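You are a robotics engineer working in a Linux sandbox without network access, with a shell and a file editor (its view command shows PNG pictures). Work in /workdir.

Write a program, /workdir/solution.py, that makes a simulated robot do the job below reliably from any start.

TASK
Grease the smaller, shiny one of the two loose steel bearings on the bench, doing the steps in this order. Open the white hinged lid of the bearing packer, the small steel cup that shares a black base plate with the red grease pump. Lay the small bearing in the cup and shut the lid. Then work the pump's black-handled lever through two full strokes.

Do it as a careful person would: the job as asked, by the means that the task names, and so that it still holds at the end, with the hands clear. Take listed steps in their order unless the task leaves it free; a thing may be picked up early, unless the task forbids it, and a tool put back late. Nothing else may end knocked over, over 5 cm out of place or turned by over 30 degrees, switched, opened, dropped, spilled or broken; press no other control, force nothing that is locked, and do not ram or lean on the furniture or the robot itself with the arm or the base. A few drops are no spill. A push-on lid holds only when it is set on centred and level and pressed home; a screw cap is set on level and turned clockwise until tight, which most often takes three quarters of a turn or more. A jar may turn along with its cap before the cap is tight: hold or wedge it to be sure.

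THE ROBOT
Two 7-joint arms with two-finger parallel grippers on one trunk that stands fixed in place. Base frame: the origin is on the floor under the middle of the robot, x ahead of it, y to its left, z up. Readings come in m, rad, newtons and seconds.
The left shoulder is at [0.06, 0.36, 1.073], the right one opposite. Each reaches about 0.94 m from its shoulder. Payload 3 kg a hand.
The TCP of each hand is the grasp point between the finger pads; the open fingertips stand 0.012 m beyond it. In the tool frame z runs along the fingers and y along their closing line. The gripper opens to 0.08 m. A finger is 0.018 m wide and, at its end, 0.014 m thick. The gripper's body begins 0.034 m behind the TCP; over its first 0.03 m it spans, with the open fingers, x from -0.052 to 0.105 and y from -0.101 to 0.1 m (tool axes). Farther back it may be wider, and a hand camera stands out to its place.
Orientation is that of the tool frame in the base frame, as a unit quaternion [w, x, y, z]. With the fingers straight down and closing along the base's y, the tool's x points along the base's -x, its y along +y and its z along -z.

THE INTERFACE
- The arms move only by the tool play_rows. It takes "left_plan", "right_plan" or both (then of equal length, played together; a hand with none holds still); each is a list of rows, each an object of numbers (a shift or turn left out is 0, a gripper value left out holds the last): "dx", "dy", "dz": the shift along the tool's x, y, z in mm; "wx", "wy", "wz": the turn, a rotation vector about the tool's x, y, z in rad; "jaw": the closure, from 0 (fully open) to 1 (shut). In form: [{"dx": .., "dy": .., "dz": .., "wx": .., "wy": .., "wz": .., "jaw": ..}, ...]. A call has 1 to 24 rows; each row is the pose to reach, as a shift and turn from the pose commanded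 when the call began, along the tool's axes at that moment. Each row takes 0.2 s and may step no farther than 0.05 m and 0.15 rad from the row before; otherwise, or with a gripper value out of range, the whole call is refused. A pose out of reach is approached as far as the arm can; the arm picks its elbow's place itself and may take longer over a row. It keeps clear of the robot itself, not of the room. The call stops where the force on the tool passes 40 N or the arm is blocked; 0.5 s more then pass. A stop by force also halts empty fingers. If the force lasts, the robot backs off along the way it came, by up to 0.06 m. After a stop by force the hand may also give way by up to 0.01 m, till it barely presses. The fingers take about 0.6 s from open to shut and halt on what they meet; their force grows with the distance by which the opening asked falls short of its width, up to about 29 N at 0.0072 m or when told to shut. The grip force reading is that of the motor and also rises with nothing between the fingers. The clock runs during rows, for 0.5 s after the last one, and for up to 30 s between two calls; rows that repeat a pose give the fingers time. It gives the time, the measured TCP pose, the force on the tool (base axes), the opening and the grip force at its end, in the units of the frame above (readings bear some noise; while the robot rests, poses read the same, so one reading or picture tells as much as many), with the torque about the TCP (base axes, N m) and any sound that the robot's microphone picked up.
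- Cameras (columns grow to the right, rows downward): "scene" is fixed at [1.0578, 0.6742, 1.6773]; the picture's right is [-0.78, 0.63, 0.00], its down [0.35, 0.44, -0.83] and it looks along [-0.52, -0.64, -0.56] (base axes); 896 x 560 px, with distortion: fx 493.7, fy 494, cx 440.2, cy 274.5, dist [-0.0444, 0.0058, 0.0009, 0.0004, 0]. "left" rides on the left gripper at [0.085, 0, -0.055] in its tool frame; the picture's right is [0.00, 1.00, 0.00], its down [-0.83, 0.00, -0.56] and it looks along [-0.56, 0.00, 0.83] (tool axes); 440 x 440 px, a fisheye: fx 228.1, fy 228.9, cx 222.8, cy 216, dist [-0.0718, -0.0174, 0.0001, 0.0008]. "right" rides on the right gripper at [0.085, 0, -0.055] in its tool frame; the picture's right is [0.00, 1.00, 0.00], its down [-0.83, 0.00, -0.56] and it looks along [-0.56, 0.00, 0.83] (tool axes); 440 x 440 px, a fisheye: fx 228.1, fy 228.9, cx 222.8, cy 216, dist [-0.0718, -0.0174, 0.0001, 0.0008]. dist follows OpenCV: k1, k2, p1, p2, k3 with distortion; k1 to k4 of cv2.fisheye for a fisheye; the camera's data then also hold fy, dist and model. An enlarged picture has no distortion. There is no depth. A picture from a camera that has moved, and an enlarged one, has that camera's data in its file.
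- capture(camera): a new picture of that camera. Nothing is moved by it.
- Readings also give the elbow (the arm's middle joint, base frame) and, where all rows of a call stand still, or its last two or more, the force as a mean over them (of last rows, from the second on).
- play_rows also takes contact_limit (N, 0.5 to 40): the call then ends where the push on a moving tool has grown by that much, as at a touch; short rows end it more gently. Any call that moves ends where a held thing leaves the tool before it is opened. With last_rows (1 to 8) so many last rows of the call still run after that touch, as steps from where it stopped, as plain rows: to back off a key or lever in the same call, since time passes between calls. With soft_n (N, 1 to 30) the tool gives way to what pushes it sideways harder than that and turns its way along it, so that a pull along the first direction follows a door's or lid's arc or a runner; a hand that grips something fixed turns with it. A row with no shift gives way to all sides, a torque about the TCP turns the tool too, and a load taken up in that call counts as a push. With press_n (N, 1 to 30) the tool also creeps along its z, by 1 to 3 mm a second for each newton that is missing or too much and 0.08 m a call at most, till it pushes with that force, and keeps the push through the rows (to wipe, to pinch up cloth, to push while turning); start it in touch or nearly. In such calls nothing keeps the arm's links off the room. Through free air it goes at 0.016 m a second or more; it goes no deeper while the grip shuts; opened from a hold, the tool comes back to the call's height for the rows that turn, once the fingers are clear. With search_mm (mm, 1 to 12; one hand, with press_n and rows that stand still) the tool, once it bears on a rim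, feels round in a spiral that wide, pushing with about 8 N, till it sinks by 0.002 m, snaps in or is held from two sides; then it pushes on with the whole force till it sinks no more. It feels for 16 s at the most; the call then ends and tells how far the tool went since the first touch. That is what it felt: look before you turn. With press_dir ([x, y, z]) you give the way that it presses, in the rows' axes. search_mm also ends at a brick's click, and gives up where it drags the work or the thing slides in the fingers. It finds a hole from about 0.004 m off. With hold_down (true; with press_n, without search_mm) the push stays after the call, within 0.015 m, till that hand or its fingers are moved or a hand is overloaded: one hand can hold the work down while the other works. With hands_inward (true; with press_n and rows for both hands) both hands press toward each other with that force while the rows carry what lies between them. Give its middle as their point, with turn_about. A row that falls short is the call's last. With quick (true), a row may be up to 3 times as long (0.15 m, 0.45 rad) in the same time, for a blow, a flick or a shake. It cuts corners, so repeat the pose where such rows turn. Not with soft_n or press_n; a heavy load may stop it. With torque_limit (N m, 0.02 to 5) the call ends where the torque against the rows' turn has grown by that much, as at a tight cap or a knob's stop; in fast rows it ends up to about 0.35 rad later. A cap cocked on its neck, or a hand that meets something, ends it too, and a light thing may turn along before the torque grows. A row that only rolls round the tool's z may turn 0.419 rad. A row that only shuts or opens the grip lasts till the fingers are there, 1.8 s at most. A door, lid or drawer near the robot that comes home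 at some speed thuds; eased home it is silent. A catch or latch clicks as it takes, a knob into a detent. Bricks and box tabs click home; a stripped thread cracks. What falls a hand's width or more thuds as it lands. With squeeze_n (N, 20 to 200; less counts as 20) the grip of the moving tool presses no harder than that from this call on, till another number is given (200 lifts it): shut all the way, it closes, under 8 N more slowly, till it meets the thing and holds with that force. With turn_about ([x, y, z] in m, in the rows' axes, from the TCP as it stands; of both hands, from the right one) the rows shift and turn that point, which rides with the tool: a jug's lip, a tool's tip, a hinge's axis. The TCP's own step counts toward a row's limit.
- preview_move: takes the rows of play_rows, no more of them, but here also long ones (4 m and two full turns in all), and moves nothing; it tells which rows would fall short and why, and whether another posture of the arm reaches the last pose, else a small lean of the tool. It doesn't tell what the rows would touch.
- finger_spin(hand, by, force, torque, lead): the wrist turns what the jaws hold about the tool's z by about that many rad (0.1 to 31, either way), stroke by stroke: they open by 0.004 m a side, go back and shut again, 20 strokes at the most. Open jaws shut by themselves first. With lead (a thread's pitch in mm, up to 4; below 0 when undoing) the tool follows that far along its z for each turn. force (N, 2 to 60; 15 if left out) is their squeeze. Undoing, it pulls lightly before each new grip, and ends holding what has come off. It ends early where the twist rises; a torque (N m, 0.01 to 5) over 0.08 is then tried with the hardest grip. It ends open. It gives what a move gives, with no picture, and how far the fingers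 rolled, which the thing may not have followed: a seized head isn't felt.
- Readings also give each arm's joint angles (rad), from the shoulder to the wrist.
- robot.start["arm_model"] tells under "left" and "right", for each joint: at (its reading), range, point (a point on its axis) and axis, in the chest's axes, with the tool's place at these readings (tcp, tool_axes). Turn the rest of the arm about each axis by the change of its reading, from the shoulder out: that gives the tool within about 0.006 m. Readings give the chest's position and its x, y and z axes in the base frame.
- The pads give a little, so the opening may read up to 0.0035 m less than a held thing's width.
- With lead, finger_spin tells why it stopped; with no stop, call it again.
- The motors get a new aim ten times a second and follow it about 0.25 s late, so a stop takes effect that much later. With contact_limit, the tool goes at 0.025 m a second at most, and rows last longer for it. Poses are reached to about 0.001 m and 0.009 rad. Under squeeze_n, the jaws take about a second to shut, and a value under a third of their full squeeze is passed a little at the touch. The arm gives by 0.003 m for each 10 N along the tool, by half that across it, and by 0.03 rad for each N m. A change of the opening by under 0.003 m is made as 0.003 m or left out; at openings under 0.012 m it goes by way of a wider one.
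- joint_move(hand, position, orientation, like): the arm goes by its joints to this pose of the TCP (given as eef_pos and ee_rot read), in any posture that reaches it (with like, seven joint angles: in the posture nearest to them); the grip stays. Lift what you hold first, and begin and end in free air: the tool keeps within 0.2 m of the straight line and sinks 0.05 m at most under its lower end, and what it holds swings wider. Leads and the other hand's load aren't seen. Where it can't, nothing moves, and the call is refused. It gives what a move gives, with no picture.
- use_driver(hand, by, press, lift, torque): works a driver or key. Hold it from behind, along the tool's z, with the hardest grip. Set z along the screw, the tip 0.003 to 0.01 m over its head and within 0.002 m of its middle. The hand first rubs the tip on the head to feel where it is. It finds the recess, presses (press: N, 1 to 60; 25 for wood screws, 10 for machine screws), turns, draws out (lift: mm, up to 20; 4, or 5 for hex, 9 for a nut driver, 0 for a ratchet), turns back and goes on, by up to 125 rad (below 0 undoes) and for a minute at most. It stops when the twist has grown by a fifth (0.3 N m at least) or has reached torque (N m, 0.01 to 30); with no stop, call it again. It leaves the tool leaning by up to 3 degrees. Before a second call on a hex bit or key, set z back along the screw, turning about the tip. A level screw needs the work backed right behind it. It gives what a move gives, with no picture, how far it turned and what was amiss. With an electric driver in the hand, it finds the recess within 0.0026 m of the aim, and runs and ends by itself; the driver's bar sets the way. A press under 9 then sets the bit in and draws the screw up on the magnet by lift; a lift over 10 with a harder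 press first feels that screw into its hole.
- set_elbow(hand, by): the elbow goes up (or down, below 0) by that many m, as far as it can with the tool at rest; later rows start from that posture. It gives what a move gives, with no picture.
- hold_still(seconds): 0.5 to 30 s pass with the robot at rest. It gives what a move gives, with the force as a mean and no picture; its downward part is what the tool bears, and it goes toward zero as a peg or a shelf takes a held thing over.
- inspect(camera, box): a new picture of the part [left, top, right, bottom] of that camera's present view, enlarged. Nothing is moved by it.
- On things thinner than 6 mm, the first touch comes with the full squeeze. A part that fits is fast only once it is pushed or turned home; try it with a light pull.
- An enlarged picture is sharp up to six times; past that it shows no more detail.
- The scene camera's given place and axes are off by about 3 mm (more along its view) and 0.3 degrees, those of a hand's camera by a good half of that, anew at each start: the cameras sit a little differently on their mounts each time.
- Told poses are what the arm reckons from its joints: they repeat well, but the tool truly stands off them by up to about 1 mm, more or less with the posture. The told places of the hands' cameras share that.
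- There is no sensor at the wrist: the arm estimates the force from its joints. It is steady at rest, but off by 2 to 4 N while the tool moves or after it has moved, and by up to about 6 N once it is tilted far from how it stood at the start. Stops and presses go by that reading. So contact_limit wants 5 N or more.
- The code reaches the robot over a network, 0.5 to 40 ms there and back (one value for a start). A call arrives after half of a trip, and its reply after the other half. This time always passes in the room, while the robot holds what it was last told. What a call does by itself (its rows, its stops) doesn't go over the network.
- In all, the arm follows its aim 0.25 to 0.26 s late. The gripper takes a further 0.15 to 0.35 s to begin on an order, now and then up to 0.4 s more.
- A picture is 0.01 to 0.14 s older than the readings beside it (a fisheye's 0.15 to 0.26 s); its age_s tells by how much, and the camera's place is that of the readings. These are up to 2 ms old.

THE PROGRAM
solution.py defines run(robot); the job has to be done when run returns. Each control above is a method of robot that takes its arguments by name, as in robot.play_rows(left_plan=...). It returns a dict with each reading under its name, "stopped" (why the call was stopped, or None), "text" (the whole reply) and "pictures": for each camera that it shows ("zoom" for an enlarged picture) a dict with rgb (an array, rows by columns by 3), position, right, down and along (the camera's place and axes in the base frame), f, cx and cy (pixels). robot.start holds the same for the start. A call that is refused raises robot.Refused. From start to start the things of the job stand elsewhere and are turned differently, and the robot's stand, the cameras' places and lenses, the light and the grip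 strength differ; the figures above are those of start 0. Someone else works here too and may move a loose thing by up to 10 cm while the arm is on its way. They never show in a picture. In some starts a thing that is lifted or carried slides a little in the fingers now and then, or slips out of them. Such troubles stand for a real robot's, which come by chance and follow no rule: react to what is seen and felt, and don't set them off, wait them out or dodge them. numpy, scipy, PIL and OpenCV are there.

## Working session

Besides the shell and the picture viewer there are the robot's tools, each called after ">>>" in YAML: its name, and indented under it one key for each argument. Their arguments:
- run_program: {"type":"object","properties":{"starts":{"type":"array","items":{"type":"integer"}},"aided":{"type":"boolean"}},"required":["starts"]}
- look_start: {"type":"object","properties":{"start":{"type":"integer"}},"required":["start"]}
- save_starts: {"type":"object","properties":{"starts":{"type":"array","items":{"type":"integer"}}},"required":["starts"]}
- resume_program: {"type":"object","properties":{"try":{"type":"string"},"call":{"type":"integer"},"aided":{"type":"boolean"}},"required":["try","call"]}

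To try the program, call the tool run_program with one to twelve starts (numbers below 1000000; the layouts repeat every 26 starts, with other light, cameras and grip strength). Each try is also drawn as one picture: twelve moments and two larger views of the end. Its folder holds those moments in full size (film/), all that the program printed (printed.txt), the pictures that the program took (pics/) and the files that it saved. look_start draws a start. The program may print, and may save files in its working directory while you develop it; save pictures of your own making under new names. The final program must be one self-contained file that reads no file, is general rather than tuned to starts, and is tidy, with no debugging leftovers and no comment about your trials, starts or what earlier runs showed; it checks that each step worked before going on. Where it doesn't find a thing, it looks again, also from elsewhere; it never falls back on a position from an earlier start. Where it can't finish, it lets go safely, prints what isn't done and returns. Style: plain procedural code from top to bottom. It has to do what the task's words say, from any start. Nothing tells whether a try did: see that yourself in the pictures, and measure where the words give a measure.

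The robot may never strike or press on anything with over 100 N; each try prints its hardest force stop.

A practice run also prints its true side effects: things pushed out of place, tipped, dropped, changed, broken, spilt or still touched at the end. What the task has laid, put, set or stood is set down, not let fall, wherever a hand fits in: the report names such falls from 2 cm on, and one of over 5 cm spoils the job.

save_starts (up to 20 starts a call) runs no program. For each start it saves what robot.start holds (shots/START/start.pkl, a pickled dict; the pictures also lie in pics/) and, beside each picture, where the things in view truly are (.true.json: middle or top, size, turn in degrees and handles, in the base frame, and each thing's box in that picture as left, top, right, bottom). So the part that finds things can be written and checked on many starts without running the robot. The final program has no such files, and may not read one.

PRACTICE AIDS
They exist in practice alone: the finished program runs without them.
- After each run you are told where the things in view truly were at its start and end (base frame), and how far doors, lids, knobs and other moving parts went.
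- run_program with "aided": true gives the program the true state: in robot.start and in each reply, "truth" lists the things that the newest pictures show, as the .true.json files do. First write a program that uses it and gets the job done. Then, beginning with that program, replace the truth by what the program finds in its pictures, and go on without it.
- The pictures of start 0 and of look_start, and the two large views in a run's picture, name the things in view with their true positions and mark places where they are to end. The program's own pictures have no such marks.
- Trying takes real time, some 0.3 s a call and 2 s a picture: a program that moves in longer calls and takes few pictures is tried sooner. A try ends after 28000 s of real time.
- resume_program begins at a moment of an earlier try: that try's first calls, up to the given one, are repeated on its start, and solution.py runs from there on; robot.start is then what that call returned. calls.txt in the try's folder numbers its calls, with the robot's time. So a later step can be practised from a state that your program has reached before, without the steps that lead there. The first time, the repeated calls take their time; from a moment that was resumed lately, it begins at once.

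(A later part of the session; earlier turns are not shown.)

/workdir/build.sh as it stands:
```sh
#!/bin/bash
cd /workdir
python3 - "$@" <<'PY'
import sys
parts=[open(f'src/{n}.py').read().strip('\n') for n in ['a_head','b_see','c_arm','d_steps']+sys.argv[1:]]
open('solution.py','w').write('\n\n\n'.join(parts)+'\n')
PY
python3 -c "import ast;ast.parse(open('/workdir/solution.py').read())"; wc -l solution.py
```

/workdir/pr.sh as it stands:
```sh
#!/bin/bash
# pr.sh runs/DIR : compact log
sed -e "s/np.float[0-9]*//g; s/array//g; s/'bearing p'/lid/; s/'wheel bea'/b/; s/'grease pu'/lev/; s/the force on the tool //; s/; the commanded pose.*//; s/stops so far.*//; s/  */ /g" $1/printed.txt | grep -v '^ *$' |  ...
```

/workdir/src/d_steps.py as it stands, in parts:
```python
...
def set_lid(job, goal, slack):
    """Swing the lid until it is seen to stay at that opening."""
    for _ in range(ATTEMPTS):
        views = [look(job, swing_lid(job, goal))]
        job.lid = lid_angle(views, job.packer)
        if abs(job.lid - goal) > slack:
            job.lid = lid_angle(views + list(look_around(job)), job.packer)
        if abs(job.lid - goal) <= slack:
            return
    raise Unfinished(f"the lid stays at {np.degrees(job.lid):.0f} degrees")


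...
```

View /workdir/runs/013_start21/film.png

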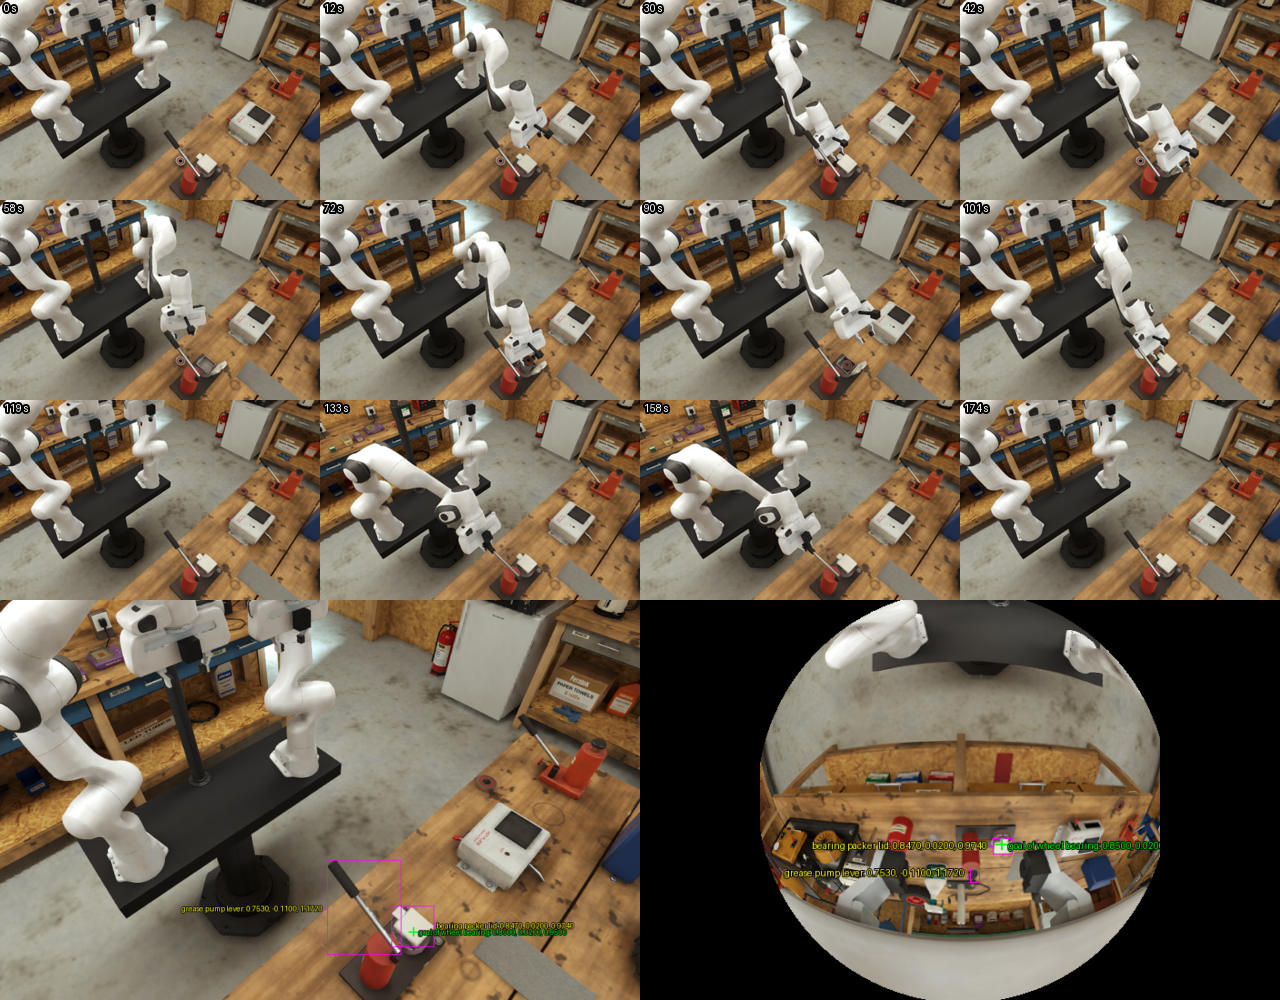

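```bash
cd /workdir; cat > sm.py <<'E'
import sys,re,glob,numpy as np
for d in sorted(sum((glob.glob(f'runs/{a}_start*') for a in sys.argv[1:]),[]),key=lambda d:(d[:8],int(d.split('start')[1]))):
    t=open(d+'/printed.txt').read(); t=re.sub(r'np\.float\d+|array|[()\[\]\']','',t); t=re.sub(r' +',' ',t)
    L=[l.strip() for l in t.split('\n') if l.strip()]
    out=[]
    fp=[l for l in L if l.startswith('fit_packer')]
    if fp and 'err' in fp[-1]: out.append('pk'+fp[-1].split('mm/deg,')[1].replace(' ',''))
    out.append('m='+','.join(f"{l.split(':')[1].split(',')[0].strip()[0]}{float(l.split(',')[-1])*1000:.0f}" for l in L if l.startswith('choose_path')))
    out.append('lid='+','.join(l.split(':')[1].strip() for l in L if l.startswith('lid_angle')))
    for l in L:
        if l.startswith('plan_carry'):
            m=re.search(r': (\w+), margin, (\S+), lean, (\S+), yaws, (\S+), (\S+),',l); out.append(f"carry({m[1][0]} m{float(m[2])*1000:.0f} l{m[3]} y{m[4]}>{m[5]})")
        if l.startswith(('pick_bearing','bearing_in_cup','stroke')): out.append(l[:4]+l.split(':')[1].strip()[0])
        if l.startswith(('find_bearing','fit_bearing')) and ': None' in l: out.append(l[:3]+'None'+l.split(',')[-1].strip())
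    F=[(np.linalg.norm([float(x) for x in m[2].split(',')]),m[1]) for l in L for m in [re.search(r'^#(\d+).* F=(.*?) w=',l)] if m]
    out.append('Fmax %.0f#%s'%max(F))
    J=[(np.linalg.norm([float(x) for x in m[2].split(',')]),m[1]) for l in L for m in [re.search(r'^#(\d+).* join .* F=(.*?) w=',l)] if m]
    out.append('Fj %.0f'%max(J)[0])
    DJ=[(float(m[2]),m[1]) for l in L for m in [re.search(r'^#(\d+).* dj=(\S+)',l)] if m]; out.append('dj %.2f#%s'%max(DJ))
    b=[l for l in L if 'capture' in l and 'wheel bea' in l]
    if b and fp:
        m=re.search(r'wheel bea: (\S+), (\S+), (\S+), (\S+?)[,}]',b[-1]); out.append(f'b={m[1]},{m[2]},{m[3]},{m[4]}')
    out+= [re.sub(r' p=.* g=\S+','',l)[:90] for l in L if re.search(r'REFUSED|Stopped|Traceback|Error|not back',l) or (re.search(r' g=\S+ \S',l) and not re.search(r' g=\S+ heard: thud$',l))]
    out.append('OK' if 'The bearing is greased.' in L else 'FAIL')
    print(d[5:],' '.join(out))
E
python3 sm.py 013; ./pr.sh runs/013_start23 | sed -n '20,125p' | grep -v 'play r n=[24] ' | cut -c1-140
```

```text
013_start1 pk1.8,-2.,-0.,-0.1,0.26 m=l37,l63,l82,l13,l80,l13,r76 lid=0.0,103.5,0.0 carry(l m12 l-22 y105>150) pickT bearT stroT stroT Fmax 24#92 Fj 4 dj 0.07#106 b=0.751,0.02,0.957,0 OK
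013_start4 pk1.3,-0.7,2.,0.1,0.26 m=l36,l63,l58,l13,l58,l13,r86 lid=0.0,105.0,0.0 carry(l m-3 l30 y75>-30) pickT bearT stroT stroT Fmax 23#105 Fj 3 dj 0.10#11 b=0.752,0.07,0.957,0 OK
013_start21 pk1.,0.8,0.2,0.1,0.27 m=l42,l63,l51,l8,l32,l11,r39 lid=0.0,103.5,0.0 carry(l m17 l38 y-15>-15) pickT bearT stroT stroT Fmax 28#107 Fj 4 dj 0.15#14 b=0.855,0.019,0.957,0 OK
013_start23 pk1.2,-1.8,0.3,-0.,0.26 m=r71,r44,r65,r16,r67,r40,r65,r14,r99,r15,r35 lid=0.0,78.0,81.0,100.5,0.0 carry(r m10 l38 y0>-30) pickT bearT stroT stroT Fmax 33#129 Fj 3 dj 0.07#6 b=0.687,-0.517,0.957,0 #18 t=26.6 play r n=24 stopped in row 18 right hand: the held thing left the tool; the com OK
 #14 t=16.3 join r dj=0.00 p=[-0.1316 0.0371 0.2167] F=[-0.8, 1.3, -0.7] w=0.052 g=0.1 
 #15 t=18.9 join r dj=0.03 p=[-0.0671 0.0052 0.1248] F=[0.7, 0.0, -1.5] w=0.052 g=0.0 
 #16 t=21.4 play r n=3 p=[-0.0543 -0.0003 0.0768] F=[-1.0, 0.4, 0.6] w=0.052 g=0.0 
 #17 t=22.5 play r n=1 p=[-0.0543 -0.0001 0.077 ] F=[-0.4, 0.4, 1.0] w=0.0302 g=21.8 
 #18 t=26.6 play r n=24 p=[0.0161 0.0002 0.1669] F=[0.8, 2.7, -0.5] w=0.0 g=17.3 stopped in row 18 (right hand): the held thing left the too
 #19 t=27.7 play r n=1 p=[0.0163 0.0001 0.1668] F=[0.5, 2.3, -1.4] w=0.0521 g=0.1 
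 #20 t=29.4 play r n=6 p=[0.0009 0.0069 0.224 ] F=[1.1, 0.2, -1.7] w=0.0521 g=0.0 
 #22 capture right {lid: 81.0, b: ([0.771, -0.377, 0.907], 0), lev: -0.0}
lid_angle [0.1s]: 78.0
choose_path [0.0s]: ('right', 50, ([ 0.18, 0.3 , -0.03, 1.76, -0.91, 0.79, -1.63]), (0.067))
 #23 t=31.7 play r n=1 p=[0.0009 0.0065 0.2246] F=[0.7, 0.2, -2.0] w=0.08 g=0.1 
 #24 t=33.6 join r dj=0.01 p=[-0.0813 0.2001 0.201 ] F=[-0.4, 0.1, -0.4] w=0.08 g=0.1 
 #26 capture right {lid: 81.0, b: ([0.771, -0.377, 0.907], 0), lev: -0.0}
choose_path [0.0s]: ('right', 48, ([ 0. , 0.13, -0.12, 1.99, -0.5 , 0.66, -2.13]), (0.04))
 #27 t=35.4 play r n=1 p=[-0.0813 0.2 0.2008] F=[-0.4, -0.1, -0.5] w=0.08 g=0.1 
 #28 t=36.9 join r dj=0.06 p=[-0.0263 0.0499 0.1898] F=[0.6, 0.9, -1.0] w=0.08 g=0.0 
 #30 capture right {lid: 81.0, b: ([0.771, -0.377, 0.907], 0), lev: -0.0}
choose_path [0.0s]: ('right', 52, ([ 0.11, -0.05, -0.05, 2.39, -1.63, 0.71, -0.98]), (0.065))
 #31 t=38.7 play r n=1 p=[-0.0263 0.0495 0.1897] F=[0.3, 0.5, -1.1] w=0.08 g=0.2 
 #32 t=41.0 join r dj=0.02 p=[-0.1342 0.04 0.1392] F=[0.4, -1.2, 0.4] w=0.08 g=0.2 
 #34 capture right {lid: 81.0, b: ([0.771, -0.377, 0.907], 0), lev: -0.0}
lid_angle [0.3s]: 81.0
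choose_path [0.5s]: ('right', 12, ([-0.11, 0.26, -0.15, 1.65, -0.06, 1.08, -2.58]), (0.014))
 #35 t=44.0 play r n=1 p=[-0.1349 0.0396 0.139 ] F=[0.0, -0.6, 0.7] w=0.052 g=0.0 
 #36 t=46.3 join r dj=0.01 p=[-0.1675 0.0006 0.4091] F=[0.2, -0.1, -0.7] w=0.052 g=0.2 
 #37 t=49.9 join r dj=0.04 p=[ 0.0126 -0.0087 0.3163] F=[0.0, -0.7, -0.2] w=0.052 g=0.1 
 #38 t=50.9 join r dj=0.03 p=[0.0231 0.0007 0.2181] F=[-0.7, 1.5, -1.1] w=0.052 g=0.1 
 #39 t=53.4 play r n=3 p=[0.031 0. 0.1687] F=[-0.1, -1.5, -0.5] w=0.052 g=0.1 
 #40 t=55.0 play r n=1 p=[ 0.0308 -0. 0.1683] F=[0.7, -1.3, -0.9] w=0.0299 g=21.7 
 #41 t=60.3 play r n=24 p=[ 0.0605 -0. 0.1668] F=[-2.2, 2.2, -1.8] w=0.0299 g=21.6 
 #49 t=68.2 play r n=1 p=[0.07 0.0001 0.1639] F=[-1.1, 0.3, 0.1] w=0.0519 g=0.1 
 #50 t=70.2 play r n=7 p=[0.0631 0.0003 0.2227] F=[-0.3, -0.2, -1.2] w=0.0519 g=0.2 
 #52 capture right {lid: 105.0, b: ([0.771, -0.377, 0.907], 0), lev: -0.0}
lid_angle [0.1s]: 100.5
 #53 capture scene {lid: 105.0, b: ([0.771, -0.377, 0.907], 0), lev: -0.0}
 #55 capture left {lid: 105.0, b: ([0.771, -0.377, 0.907], 0), lev: -0.0}
 #57 capture right {lid: 105.0, b: ([0.771, -0.377, 0.907], 0), lev: -0.0}
find_bearing [0.4s]: ((([ 0.7753, -0.3798, 0.9143]), 'err mm', ([ 4.3, -2.8, 0.3])), 0.62)
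choose_path [0.0s]: ('right', 48, ([ 0.12, 0.26, -0.06, 1.73, -0.5 , 0.85, -2.01]), (0.099))
 #58 t=74.8 play r n=1 p=[0.063 0.0002 0.223 ] F=[-0.5, -0.6, -0.7] w=0.0799 g=0.0 
 #59 t=76.4 join r dj=0.05 p=[-0.0707 0.1487 0.3168] F=[0.4, 1.1, -0.4] w=0.0799 g=0.0 
 #60 t=77.5 join r dj=0.04 p=[-0.0622 0.16 0.2138] F=[0.2, -0.2, -1.8] w=0.0799 g=0.0 
 #62 capture right {lid: 105.0, b: ([0.771, -0.377, 0.907], 0), lev: -0.0}
find_bearing [0.0s]: ((([ 0.7733, -0.3783, 0.9143]), 'err mm', ([ 2.3, -1.3, 0.3])), 0.48)
plan_carry [1.1s]: ('right', 'margin', (0.01), 'lean', 38, 'yaws', [0, -30], 'mid', ([-0.019 , 0.0797, 0.1035]), 'bearing', ([-0.0379, 0.159
 #63 t=80.9 play r n=1 p=[-0.0622 0.16 0.2138] F=[0.4, -0.3, -1.7] w=0.0719 g=0.1 
 #64 t=82.2 join r dj=0.01 p=[-0.0359 0.1628 0.1997] F=[-0.7, 2.0, -1.1] w=0.0719 g=0.1 
 #65 t=83.1 join r dj=0.01 p=[-0.038 0.1594 0.0931] F=[0.3, 1.4, -0.3] w=0.0719 g=0.1 
 #67 capture right {lid: 105.0, b: ([0.771, -0.377, 0.907], 0), lev: -0.0}
find_bearing [0.0s]: ((([ 0.7733, -0.3783, 0.9143]), 'err mm', ([ 2.3, -1.3, 0.3])), 0.5)
 #68 t=87.3 play r n=13 p=[-0.0377 0.1591 0.0433] F=[1.7, 2.0, 0.2] w=0.0719 g=0.1 
 #70 capture right {lid: 105.0, b: ([0.771, -0.377, 0.907], 0), lev: -0.0}
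find_bearing [0.0s]: ((([ 0.7733, -0.3788, 0.9143]), 'err mm', ([ 2.3, -1.8, 0.3])), 0.39)
 #71 t=90.2 play r n=7 p=[-0.0374 0.159 0.0175] F=[-0.2, 0.7, -0.9] w=0.0719 g=0.2 
 #72 t=91.8 play r n=1 p=[-0.0374 0.1589 0.0178] F=[-0.5, 0.3, -0.9] w=0.0472 g=21.9 
pick_bearing [0.1s]: True
 #73 t=95.5 play r n=16 p=[-0.0006 -0.0005 0.1141] F=[-0.1, 1.0, -1.7] w=0.0472 g=22.3 
 #75 capture right {lid: 105.0, b: ([0.686, -0.515, 1.003], 0), lev: -0.0}
fit_bearing [0.1s]: ((([ 0.6864, -0.516 , 1.0087]), 'err mm', ([ 0.4, -1. , -1.3])), 'moved', ([-0.9, 1.8, -1.6]), 'tilt', ([0.03, 0.02]), 0
 #76 t=97.4 play r n=1 p=[ 0.0014 -0.0008 0.1141] F=[0.2, 0.6, -2.0] w=0.0472 g=22.0 
 #77 t=100.3 play r n=12 p=[ 0.0017 -0.0008 0.091 ] F=[-1.0, 2.7, -2.3] w=0.0472 g=21.6 
 #79 capture right {lid: 105.0, b: ([0.687, -0.517, 0.98], 0), lev: -0.0}
fit_bearing [0.0s]: ((([ 0.6876, -0.5181, 0.9867]), 'err mm', ([ 0.6, -1.1, -0.3])), 'moved', ([-0.5, 1.4, -0.5]), 'tilt', ([-0. , -0.03]), 
 #80 t=102.1 play r n=1 p=[ 0.0016 -0.0007 0.0911] F=[-1.0, 2.8, -2.4] w=0.0472 g=21.7 
 #81 t=103.8 play r n=6 p=[ 0.0017 -0.0005 0.0807] F=[-0.8, 1.6, -1.7] w=0.0472 g=22.2 
 #82 t=104.7 play r n=1 p=[ 0.0011 -0.0009 0.0808] F=[-1.1, 1.0, -0.8] w=0.0562 g=0.0 
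 #85 capture right {lid: 105.0, b: ([0.687, -0.517, 0.957], 0), lev: -0.0}
find_bearing [0.0s]: ((([ 0.6863, -0.5188, 0.9643]), 'err mm', ([-0.8, -1.8, 0.3])), 0.3)
fit_bearing [0.0s]: ((([ 0.6873, -0.5184, 0.963 ]), 'err mm', ([ 0.3, -1.4, -1. ])), 'moved', ([ 1. , 0.3, -1.2]), 'tilt', ([-0.02, -0.02]),
bearing_in_cup [0.0s]: True
choose_path [0.6s]: ('right', 20, ([-0.12, 0.34, -0.12, 1.55, -0.21, 1.09, -2.49]), (0.015))
 #86 t=108.8 play r n=1 p=[-0. 0.0002 0.1141] F=[-1.2, 1.6, -1.9] w=0.0522 g=0.0 
 #87 t=109.8 join r dj=0.01 p=[0.0004 0.0011 0.2081] F=[-0.4, 1.1, -2.1] w=0.0522 g=0.1 
 #88 t=111.9 join r dj=0.01 p=[ 0.0404 -0.0033 0.316 ] F=[0.4, 1.4, -1.5] w=0.0522 g=0.0 
 #89 t=112.9 join r dj=0.00 p=[0.0516 0.0055 0.2155] F=[-0.6, 1.5, -0.4] w=0.0522 g=0.3 
 #90 t=115.4 play r n=3 p=[0.0645 0.0001 0.1667] F=[0.0, 2.1, -0.5] w=0.0522 g=0.0 
 #91 t=117.2 play r n=1 p=[0.0641 0.0007 0.1667] F=[1.8, 4.5, -0.8] w=0.0306 g=22.1 
 #92 t=122.5 play r n=24 p=[-0.0563 0.0005 0.0899] F=[-6.5, 4.7, 2.0] w=0.0302 g=20.9 
 #100 t=130.9 play r n=1 p=[-0.0571 0.0004 0.0813] F=[0.3, 0.0, -1.2] w=0.0521 g=0.1 
 #101 t=132.6 play r n=6 p=[-0.0707 0.0065 0.1329] F=[-0.1, 0.1, -2.3] w=0.0521 g=0.1 
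 #103 capture right {lid: -0.0, b: ([0.687, -0.517, 0.957], 0), lev: -0.0}
lid_angle [0.1s]: 0.0
choose_path [0.1s]: ('right', 3, ([ 0.09, -0.37, -0.33, 2.02, -0.17, 1.4 , -2.56]), (0.035))
 #104 t=134.9 play r n=1 p=[-0.0711 0.0068 0.1331] F=[-0.4, -0.4, -2.0] w=0.0601 g=0.1 
 #105 t=137.3 join r dj=0.01 p=[-0.109 -0.028 0.4178] F=[-0.8, 0.0, -1.0] w=0.0601 g=0.1 
 #106 t=139.5 join r dj=0.00 p=[-0.1376 -0.1296 0.3412] F=[0.2, 1.2, -2.0] w=0.0601 g=0.1 
 #107 t=143.0 play r n=15 p=[-0.1324 -0.1294 0.2811] F=[0.3, 0.0, -0.8] w=0.0601 g=0.1 
 #108 t=144.7 play r n=1 p=[-0.1324 -0.1301 0.2813] F=[-0.8, -0.8, -1.5] w=0.0203 g=21.7 
 #109 t=148.4 play r n=16 p=[-0.1495 -0.1299 0.2089] F=[-5.0, -3.0, 19.6] w=0.0203 g=22.3 
```

```bash
cd /workdir; python3 - <<'E'
s=open('src/d_steps.py').read()
s=s.replace("""        if abs(job.lid - goal) <= slack:
            return
""","""        if abs(job.lid - goal) <= slack:
            job.lid = goal
            return
""")
open('src/d_steps.py','w').write(s)
E
./build.sh z_dev
```

```text
1013 solution.py
```

>>> run_program:
  starts: [0,2,3,5,6,7,8,9,10,11,12]
  aided: true

```text
start 0: the program ran to its end; ended at 193 s after 126 calls; force stops 0; side effects: none; picture: runs/014_start0/film.png
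truly, at the start (base frame, m): bearing packer lid middle [0.797, 0.12, 0.974], turned to -0.0 degrees (shut 0.0, open 105.0); wheel bearing middle [0.836, 0.232, 0.907], turned 126.0 degrees; packer cup top [0.8, 0.12, 0.95], turned -90.0 degrees; grease pump lever middle [0.703, -0.01, 1.172], turned to -0.0 degrees (shut 0.0, open 30.0)
truly, at the end (base frame, m): bearing packer lid middle [0.797, 0.12, 0.974], turned to -0.0 degrees (shut 0.0, open 105.0); packer cup top [0.8, 0.12, 0.95], turned -90.0 degrees; grease pump lever middle [0.703, -0.01, 1.172], turned to -0.0 degrees (shut 0.0, open 30.0)
truly, parts that move: bearing packer lid turns from 0 (shut) to 105 (open) degrees: -0 at the start, -0 to 105 on the way, -0 at the end; grease pump lever turns from 0 (shut) to 30 (open) degrees: -0 at the start, -0 to 30 on the way, -0 at the end; bearing heater switch turns from 0 (shut) to 50 (open) degrees: -0 at the start, -0 to -0 on the way, -0 at the end; plug drawer slides from 0 (shut) to 312 (open) mm: 0 at the start, 0 to 0 on the way, 0 at the end; spray bottle trigger turns from 0 (shut) to 20 (open) degrees: -0 at the start, -0 to -0 on the way, -0 at the end; tire pump handle slides from 0 (shut) to 150 (open) mm: -0 at the start, -0 to -0 on the way, -0 at the end; exhaust fan switch turns from 0 (shut) to 50 (open) degrees: -0 at the start, -0 to -0 on the way, -0 at the end

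start 2: the program ran to its end; ended at 193 s after 130 calls; force stops 0; side effects: none; picture: runs/014_start2/film.png
truly, at the start (base frame, m): bearing packer lid middle [0.797, 0.07, 0.974], turned to -0.0 degrees (shut 0.0, open 105.0); wheel bearing middle [0.793, 0.28, 0.907], turned 163.0 degrees; packer cup top [0.8, 0.07, 0.95], turned -90.0 degrees; grease pump lever middle [0.703, -0.06, 1.172], turned to -0.0 degrees (shut 0.0, open 30.0)
truly, at the end (base frame, m): bearing packer lid middle [0.797, 0.07, 0.974], turned to -0.0 degrees (shut 0.0, open 105.0); packer cup top [0.8, 0.07, 0.95], turned -90.0 degrees; grease pump lever middle [0.703, -0.06, 1.172], turned to -0.0 degrees (shut 0.0, open 30.0)
truly, parts that move: bearing packer lid turns from 0 (shut) to 105 (open) degrees: -0 at the start, -0 to 105 on the way, -0 at the end; grease pump lever turns from 0 (shut) to 30 (open) degrees: -0 at the start, -0 to 30 on the way, -0 at the end; bearing heater switch turns from 0 (shut) to 50 (open) degrees: -0 at the start, -0 to -0 on the way, -0 at the end; plug drawer slides from 0 (shut) to 312 (open) mm: 0 at the start, 0 to 0 on the way, 0 at the end; spray bottle trigger turns from 0 (shut) to 20 (open) degrees: -0 at the start, -0 to -0 on the way, -0 at the end; tire pump handle slides from 0 (shut) to 150 (open) mm: -0 at the start, -0 to -0 on the way, -0 at the end; exhaust fan switch turns from 0 (shut) to 50 (open) degrees: -0 at the start, -0 to -0 on the way, -0 at the end

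start 3: the program ran to its end; ended at 161 s after 107 calls; force stops 0; side effects: none; picture: runs/014_start3/film.png
truly, at the start (base frame, m): bearing packer lid middle [0.747, 0.02, 0.974], turned to -0.0 degrees (shut 0.0, open 105.0); wheel bearing middle [0.779, 0.182, 0.907], turned 87.0 degrees; packer cup top [0.75, 0.02, 0.95], turned -90.0 degrees; grease pump lever middle [0.653, -0.11, 1.172], turned to -0.0 degrees (shut 0.0, open 30.0); fuel bottle cap middle [0.69, -0.39, 1.089], turned -90.0 degrees
truly, at the end (base frame, m): bearing packer lid middle [0.747, 0.02, 0.974], turned to -0.0 degrees (shut 0.0, open 105.0); packer cup top [0.75, 0.02, 0.95], turned -90.0 degrees; grease pump lever middle [0.653, -0.11, 1.172], turned to -0.0 degrees (shut 0.0, open 30.0); fuel bottle cap middle [0.69, -0.39, 1.089], turned -90.0 degrees
truly, parts that move: bearing packer lid turns from 0 (shut) to 105 (open) degrees: -0 at the start, -0 to 105 on the way, -0 at the end; grease pump lever turns from 0 (shut) to 30 (open) degrees: -0 at the start, -0 to 30 on the way, -0 at the end; bearing heater switch turns from 0 (shut) to 50 (open) degrees: -0 at the start, -0 to -0 on the way, -0 at the end; plug drawer slides from 0 (shut) to 312 (open) mm: 0 at the start, 0 to 0 on the way, 0 at the end; spray bottle trigger turns from 0 (shut) to 20 (open) degrees: -0 at the start, -0 to -0 on the way, -0 at the end; tire pump handle slides from 0 (shut) to 150 (open) mm: -0 at the start, -0 to -0 on the way, -0 at the end; exhaust fan switch turns from 0 (shut) to 50 (open) degrees: -0 at the start, -0 to -0 on the way, -0 at the end

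start 5: the program ran to its end; ended at 183 s after 132 calls; force stops 0; side effects: none; picture: runs/014_start5/film.png
truly, at the start (base frame, m): bearing packer lid middle [0.847, 0.12, 0.974], turned to -0.0 degrees (shut 0.0, open 105.0); wheel bearing middle [0.678, 0.093, 0.907], turned 61.0 degrees; packer cup top [0.85, 0.12, 0.95], turned -90.0 degrees; grease pump lever middle [0.753, -0.01, 1.172], turned to -0.0 degrees (shut 0.0, open 30.0)
truly, at the end (base frame, m): bearing packer lid middle [0.847, 0.12, 0.974], turned to -0.0 degrees (shut 0.0, open 105.0); packer cup top [0.85, 0.12, 0.95], turned -90.0 degrees; grease pump lever middle [0.753, -0.01, 1.172], turned to -0.0 degrees (shut 0.0, open 30.0)
truly, parts that move: bearing packer lid turns from 0 (shut) to 105 (open) degrees: -0 at the start, -0 to 105 on the way, -0 at the end; grease pump lever turns from 0 (shut) to 30 (open) degrees: -0 at the start, -0 to 30 on the way, -0 at the end; bearing heater switch turns from 0 (shut) to 50 (open) degrees: -0 at the start, -0 to -0 on the way, -0 at the end; plug drawer slides from 0 (shut) to 312 (open) mm: 0 at the start, 0 to 0 on the way, 0 at the end; spray bottle trigger turns from 0 (shut) to 20 (open) degrees: -0 at the start, -0 to -0 on the way, -0 at the end; exhaust fan switch turns from 0 (shut) to 50 (open) degrees: -0 at the start, -0 to -0 on the way, -0 at the end

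start 6: the program ran to its end; ended at 179 s after 118 calls; force stops 0; side effects: none; picture: runs/014_start6/film.png
truly, at the start (base frame, m): bearing packer lid middle [0.797, 0.12, 0.974], turned to -0.0 degrees (shut 0.0, open 105.0); wheel bearing middle [0.814, 0.328, 0.907], turned 51.0 degrees; packer cup top [0.8, 0.12, 0.95], turned -90.0 degrees; grease pump lever middle [0.703, -0.01, 1.172], turned to -0.0 degrees (shut 0.0, open 30.0)
truly, at the end (base frame, m): bearing packer lid middle [0.797, 0.12, 0.974], turned to -0.0 degrees (shut 0.0, open 105.0); packer cup top [0.8, 0.12, 0.95], turned -90.0 degrees; grease pump lever middle [0.703, -0.01, 1.172], turned to -0.0 degrees (shut 0.0, open 30.0)
truly, parts that move: bearing packer lid turns from 0 (shut) to 105 (open) degrees: -0 at the start, -0 to 105 on the way, -0 at the end; grease pump lever turns from 0 (shut) to 30 (open) degrees: -0 at the start, -0 to 30 on the way, -0 at the end; bearing heater switch turns from 0 (shut) to 50 (open) degrees: -0 at the start, -0 to -0 on the way, -0 at the end; plug drawer slides from 0 (shut) to 312 (open) mm: 0 at the start, 0 to 0 on the way, 0 at the end; spray bottle trigger turns from 0 (shut) to 20 (open) degrees: -0 at the start, -0 to -0 on the way, -0 at the end; tire pump handle slides from 0 (shut) to 150 (open) mm: -0 at the start, -0 to -0 on the way, -0 at the end; exhaust fan switch turns from 0 (shut) to 50 (open) degrees: -0 at the start, -0 to -0 on the way, -0 at the end

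start 7: the program ran to its end; ended at 170 s after 110 calls; force stops 0; side effects: none; picture: runs/014_start7/film.png
truly, at the start (base frame, m): bearing packer lid middle [0.747, 0.07, 0.974], turned to -0.0 degrees (shut 0.0, open 105.0); wheel bearing middle [0.623, 0.102, 0.907], turned -102.0 degrees; packer cup top [0.75, 0.07, 0.95], turned -90.0 degrees; grease pump lever middle [0.653, -0.06, 1.172], turned to -0.0 degrees (shut 0.0, open 30.0); fuel bottle cap middle [0.69, -0.34, 1.089], turned -90.0 degrees
truly, at the end (base frame, m): bearing packer lid middle [0.747, 0.07, 0.974], turned to -0.0 degrees (shut 0.0, open 105.0); packer cup top [0.75, 0.07, 0.95], turned -90.0 degrees; grease pump lever middle [0.653, -0.06, 1.172], turned to -0.0 degrees (shut 0.0, open 30.0); fuel bottle cap middle [0.69, -0.34, 1.089], turned -90.0 degrees
truly, parts that move: bearing packer lid turns from 0 (shut) to 105 (open) degrees: -0 at the start, -0 to 105 on the way, -0 at the end; grease pump lever turns from 0 (shut) to 30 (open) degrees: -0 at the start, -0 to 30 on the way, -0 at the end; bearing heater switch turns from 0 (shut) to 50 (open) degrees: -0 at the start, -0 to -0 on the way, -0 at the end; plug drawer slides from 0 (shut) to 312 (open) mm: 0 at the start, 0 to 0 on the way, 0 at the end; spray bottle trigger turns from 0 (shut) to 20 (open) degrees: -0 at the start, -0 to -0 on the way, -0 at the end; tire pump handle slides from 0 (shut) to 150 (open) mm: -0 at the start, -0 to -0 on the way, -0 at the end; exhaust fan switch turns from 0 (shut) to 50 (open) degrees: -0 at the start, -0 to -0 on the way, -0 at the end

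start 8: the program ran to its end; ended at 156 s after 107 calls; force stops 0; side effects: none; picture: runs/014_start8/film.png
truly, at the start (base frame, m): bearing packer lid middle [0.747, 0.02, 0.974], turned to -0.0 degrees (shut 0.0, open 105.0); wheel bearing middle [0.722, 0.203, 0.907], turned 15.0 degrees; packer cup top [0.75, 0.02, 0.95], turned -90.0 degrees; grease pump lever middle [0.653, -0.11, 1.172], turned to -0.0 degrees (shut 0.0, open 30.0)
truly, at the end (base frame, m): bearing packer lid middle [0.747, 0.02, 0.974], turned to -0.0 degrees (shut 0.0, open 105.0); packer cup top [0.75, 0.02, 0.95], turned -90.0 degrees; grease pump lever middle [0.653, -0.11, 1.172], turned to -0.0 degrees (shut 0.0, open 30.0)
truly, parts that move: bearing packer lid turns from 0 (shut) to 105 (open) degrees: -0 at the start, -0 to 105 on the way, -0 at the end; grease pump lever turns from 0 (shut) to 30 (open) degrees: -0 at the start, -0 to 30 on the way, -0 at the end; bearing heater switch turns from 0 (shut) to 50 (open) degrees: -0 at the start, -0 to -0 on the way, -0 at the end; plug drawer slides from 0 (shut) to 312 (open) mm: 0 at the start, 0 to 0 on the way, 0 at the end; spray bottle trigger turns from 0 (shut) to 20 (open) degrees: -0 at the start, -0 to -0 on the way, -0 at the end; tire pump handle slides from 0 (shut) to 150 (open) mm: -0 at the start, -0 to -0 on the way, -0 at the end; exhaust fan switch turns from 0 (shut) to 50 (open) degrees: -0 at the start, -0 to -0 on the way, -0 at the end

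start 9: the program ran to its end; ended at 167 s after 108 calls; force stops 0; side effects: none; picture: runs/014_start9/film.png
truly, at the start (base frame, m): bearing packer lid middle [0.747, 0.07, 0.974], turned to -0.0 degrees (shut 0.0, open 105.0); wheel bearing middle [0.817, 0.242, 0.907], turned 9.0 degrees; packer cup top [0.75, 0.07, 0.95], turned -90.0 degrees; grease pump lever middle [0.653, -0.06, 1.172], turned to -0.0 degrees (shut 0.0, open 30.0)
truly, at the end (base frame, m): bearing packer lid middle [0.747, 0.07, 0.974], turned to -0.0 degrees (shut 0.0, open 105.0); packer cup top [0.75, 0.07, 0.95], turned -90.0 degrees; grease pump lever middle [0.653, -0.06, 1.172], turned to -0.0 degrees (shut 0.0, open 30.0)
truly, parts that move: bearing packer lid turns from 0 (shut) to 105 (open) degrees: -0 at the start, -0 to 105 on the way, -0 at the end; grease pump lever turns from 0 (shut) to 30 (open) degrees: -0 at the start, -0 to 30 on the way, -0 at the end; bearing heater switch turns from 0 (shut) to 50 (open) degrees: -0 at the start, -0 to -0 on the way, -0 at the end; plug drawer slides from 0 (shut) to 312 (open) mm: 0 at the start, 0 to 0 on the way, 0 at the end; spray bottle trigger turns from 0 (shut) to 20 (open) degrees: -0 at the start, -0 to -0 on the way, -0 at the end; tire pump handle slides from 0 (shut) to 150 (open) mm: -0 at the start, -0 to -0 on the way, -0 at the end; exhaust fan switch turns from 0 (shut) to 50 (open) degrees: -0 at the start, -0 to -0 on the way, -0 at the end

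start 10: the program ran to its end; ended at 166 s after 107 calls; force stops 1, the hardest at 40 N; side effects: none; picture: runs/014_start10/film.png
truly, at the start (base frame, m): bearing packer lid middle [0.847, 0.07, 0.974], turned to -0.0 degrees (shut 0.0, open 105.0); wheel bearing middle [0.892, 0.198, 0.907], turned 125.0 degrees; packer cup top [0.85, 0.07, 0.95], turned -90.0 degrees; grease pump lever middle [0.753, -0.06, 1.172], turned to -0.0 degrees (shut 0.0, open 30.0)
truly, at the end (base frame, m): bearing packer lid middle [0.847, 0.07, 0.974], turned to -0.0 degrees (shut 0.0, open 105.0); packer cup top [0.85, 0.07, 0.95], turned -90.0 degrees; grease pump lever middle [0.753, -0.06, 1.172], turned to -0.0 degrees (shut 0.0, open 30.0)
truly, parts that move: bearing packer lid turns from 0 (shut) to 105 (open) degrees: -0 at the start, -0 to 105 on the way, -0 at the end; grease pump lever turns from 0 (shut) to 30 (open) degrees: -0 at the start, -0 to 30 on the way, -0 at the end; bearing heater switch turns from 0 (shut) to 50 (open) degrees: -0 at the start, -0 to -0 on the way, -0 at the end; plug drawer slides from 0 (shut) to 312 (open) mm: 0 at the start, 0 to 0 on the way, 0 at the end; spray bottle trigger turns from 0 (shut) to 20 (open) degrees: -0 at the start, -0 to -0 on the way, -0 at the end; tire pump handle slides from 0 (shut) to 150 (open) mm: -0 at the start, -0 to -0 on the way, -0 at the end; exhaust fan switch turns from 0 (shut) to 50 (open) degrees: -0 at the start, -0 to -0 on the way, -0 at the end

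start 11: the program ran to its end; ended at 174 s after 112 calls; force stops 0; side effects: none; picture: runs/014_start11/film.png
truly, at the start (base frame, m): bearing packer lid middle [0.797, 0.07, 0.974], turned to -0.0 degrees (shut 0.0, open 105.0); wheel bearing middle [0.843, 0.206, 0.907], turned 144.0 degrees; packer cup top [0.8, 0.07, 0.95], turned -90.0 degrees; grease pump lever middle [0.703, -0.06, 1.172], turned to -0.0 degrees (shut 0.0, open 30.0)
truly, at the end (base frame, m): bearing packer lid middle [0.797, 0.07, 0.974], turned to -0.0 degrees (shut 0.0, open 105.0); packer cup top [0.8, 0.07, 0.95], turned -90.0 degrees; grease pump lever middle [0.703, -0.06, 1.172], turned to -0.0 degrees (shut 0.0, open 30.0)
truly, parts that move: bearing packer lid turns from 0 (shut) to 105 (open) degrees: -0 at the start, -0 to 105 on the way, -0 at the end; grease pump lever turns from 0 (shut) to 30 (open) degrees: -0 at the start, -0 to 30 on the way, -0 at the end; bearing heater switch turns from 0 (shut) to 50 (open) degrees: -0 at the start, -0 to -0 on the way, -0 at the end; plug drawer slides from 0 (shut) to 312 (open) mm: 0 at the start, 0 to 0 on the way, 0 at the end; spray bottle trigger turns from 0 (shut) to 20 (open) degrees: -0 at the start, -0 to -0 on the way, -0 at the end; tire pump handle slides from 0 (shut) to 150 (open) mm: -0 at the start, -0 to -0 on the way, -0 at the end; exhaust fan switch turns from 0 (shut) to 50 (open) degrees: -0 at the start, -0 to -0 on the way, -0 at the end

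start 12: the program ran to its end; ended at 158 s after 101 calls; force stops 0; side effects: none; picture: runs/014_start12/film.png
truly, at the start (base frame, m): bearing packer lid middle [0.847, 0.02, 0.974], turned to -0.0 degrees (shut 0.0, open 105.0); wheel bearing middle [0.693, 0.211, 0.907], turned -155.0 degrees; packer cup top [0.85, 0.02, 0.95], turned -90.0 degrees; grease pump lever middle [0.753, -0.11, 1.172], turned to -0.0 degrees (shut 0.0, open 30.0)
truly, at the end (base frame, m): bearing packer lid middle [0.847, 0.02, 0.974], turned to -0.0 degrees (shut 0.0, open 105.0); packer cup top [0.85, 0.02, 0.95], turned -90.0 degrees; grease pump lever middle [0.753, -0.11, 1.172], turned to -0.0 degrees (shut 0.0, open 30.0)
truly, parts that move: bearing packer lid turns from 0 (shut) to 105 (open) degrees: -0 at the start, -0 to 105 on the way, -0 at the end; grease pump lever turns from 0 (shut) to 30 (open) degrees: -0 at the start, -0 to 30 on the way, -0 at the end; bearing heater switch turns from 0 (shut) to 50 (open) degrees: -0 at the start, -0 to -0 on the way, -0 at the end; plug drawer slides from 0 (shut) to 312 (open) mm: 0 at the start, 0 to 0 on the way, 0 at the end; spray bottle trigger turns from 0 (shut) to 20 (open) degrees: -0 at the start, -0 to -0 on the way, -0 at the end; tire pump handle slides from 0 (shut) to 150 (open) mm: -0 at the start, -0 to -0 on the way, -0 at the end; exhaust fan switch turns from 0 (shut) to 50 (open) degrees: -0 at the start, -0 to -0 on the way, -0 at the end
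```

```bash
cd /workdir; python3 sm.py 014
```

```text
014_start0 pk-0.5,-2.5,1.5,0.,0.25 m=l32,l63,l52,l13,l76,l65,l13,r44 lid=0.0,105.0,0.0 carry(l m19 l-22 y120>150) finNone0.0 pickF carry(l m17 l38 y15>-15) pickT bearT stroT stroT Fmax 25#122 Fj 4 dj 0.09#10 b=0.801,0.12,0.957,0 OK
014_start2 pk-0.2,-0.7,1.5,-0.1,0.26 m=l59,l63,l82,l13,l68,l68,l13,r83 lid=0.0,103.5,0.0 carry(l m17 l38 y45>-15) pickT finNone0.0 bearF carry(l m17 l38 y45>-15) pickT bearT stroT stroT Fmax 26#115 Fj 3 dj 0.07#130 b=0.802,0.07,0.957,0 #47 t=62.9 play l n=24 stopped in row 4 left hand: the held thing left the tool; the comma OK
014_start3 pk1.5,-1.2,2.5,0.1,0.27 m=l67,l63,l82,l13,l92,l13,r77 lid=0.0,103.5,0.0 carry(l m14 l38 y-15>-15) pickT bearT stroT stroT Fmax 23#92 Fj 2 dj 0.07#39 b=0.752,0.021,0.957,0 OK
014_start5 pk1.5,-0.5,-1.5,0.1,0.26 m=l54,l63,l81,l13,l69,l63,l48,l40,l13,r9 lid=0.0,105.0,0.0 finNone0.09 finNone0.0 carry(l m17 l38 y-15>-15) finNone0.0 pickF carry(l m17 l38 y-15>-15) pickT bearT stroT stroT Fmax 26#117 Fj 4 dj 0.14#43 b=0.851,0.121,0.957,0 OK
014_start6 pk1.,1.,-0.3,-0.2,0.26 m=l30,l63,l53,l13,l29,l73,l13,r40 lid=0.0,105.0,0.0 carry(l m17 l38 y45>-15) finNone0.0 pickF carry(l m17 l38 y-15>-15) pickT bearT stroT stroT Fmax 19#114 Fj 2 dj 0.10#10 b=0.801,0.12,0.957,0 OK
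014_start7 pk2.2,1.8,1.2,0.1,0.27 m=l29,l63,l42,l16,l51,l13,r87 lid=0.0,103.5,0.0 carry(l m17 l38 y-15>-15) pickT bearT stroT stroT Fmax 31#94 Fj 3 dj 0.26#12 b=0.751,0.069,0.957,0 OK
014_start8 pk1.,1.8,2.2,-0.1,0.25 m=l67,l63,l82,l13,l78,l13,r77 lid=0.0,105.0,0.0 carry(l m17 l38 y15>-15) pickT bearT stroT stroT Fmax 27#103 Fj 4 dj 0.06#10 b=0.75,0.021,0.957,0 OK
014_start9 pk2.3,-0.2,-1.8,-0.1,0.25 m=l37,l63,l79,l13,l53,l13,r86 lid=0.0,105.0,0.0 carry(l m17 l38 y45>-30) pickT bearT stroT stroT Fmax 28#93 Fj 4 dj 0.09#2 b=0.75,0.068,0.957,0 OK
014_start10 pk1.3,0.3,-0.3,0.1,0.25 m=l36,l63,l52,l14,l79,l14,r48 lid=0.0,103.5,0.0 carry(l m19 l-22 y135>150) pickT bearT stroT stroT Fmax 26#92 Fj 3 dj 0.08#11 b=0.852,0.072,0.957,0 #103 t=156.2 play r n=4 stopped in row 4 right hand: the force on the tool passed its limi #104 t=159.9 play r n=16 stops so far: 1, the hardest at 40 N #105 t=162.1 play r n=1 stops so far: 1, the hardest at 40 N #106 t=163.8 play r n=6 stops so far: 1, the hardest at 40 N #107 t=166.4 join r dj=0.06 stops so far: 1, the hardest at 40 N OK
014_start11 pk0.2,-0.5,3.5,-0.,0.26 m=l39,l63,l82,l13,l82,l13,r80 lid=0.0,105.0,0.0 carry(l m13 l-22 y150>150) pickT bearT stroT stroT Fmax 27#96 Fj 3 dj 0.05#83 b=0.806,0.069,0.957,0 OK
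014_start12 pk-2.2,-1.5,-0.,-0.2,0.26 m=l56,l63,l82,l11,l88,l12,r47 lid=0.0,105.0,0.0 carry(l m17 l38 y-15>-15) pickT bearT stroT stroT Fmax 24#86 Fj 3 dj 0.19#15 b=0.851,0.019,0.957,0 OK
```

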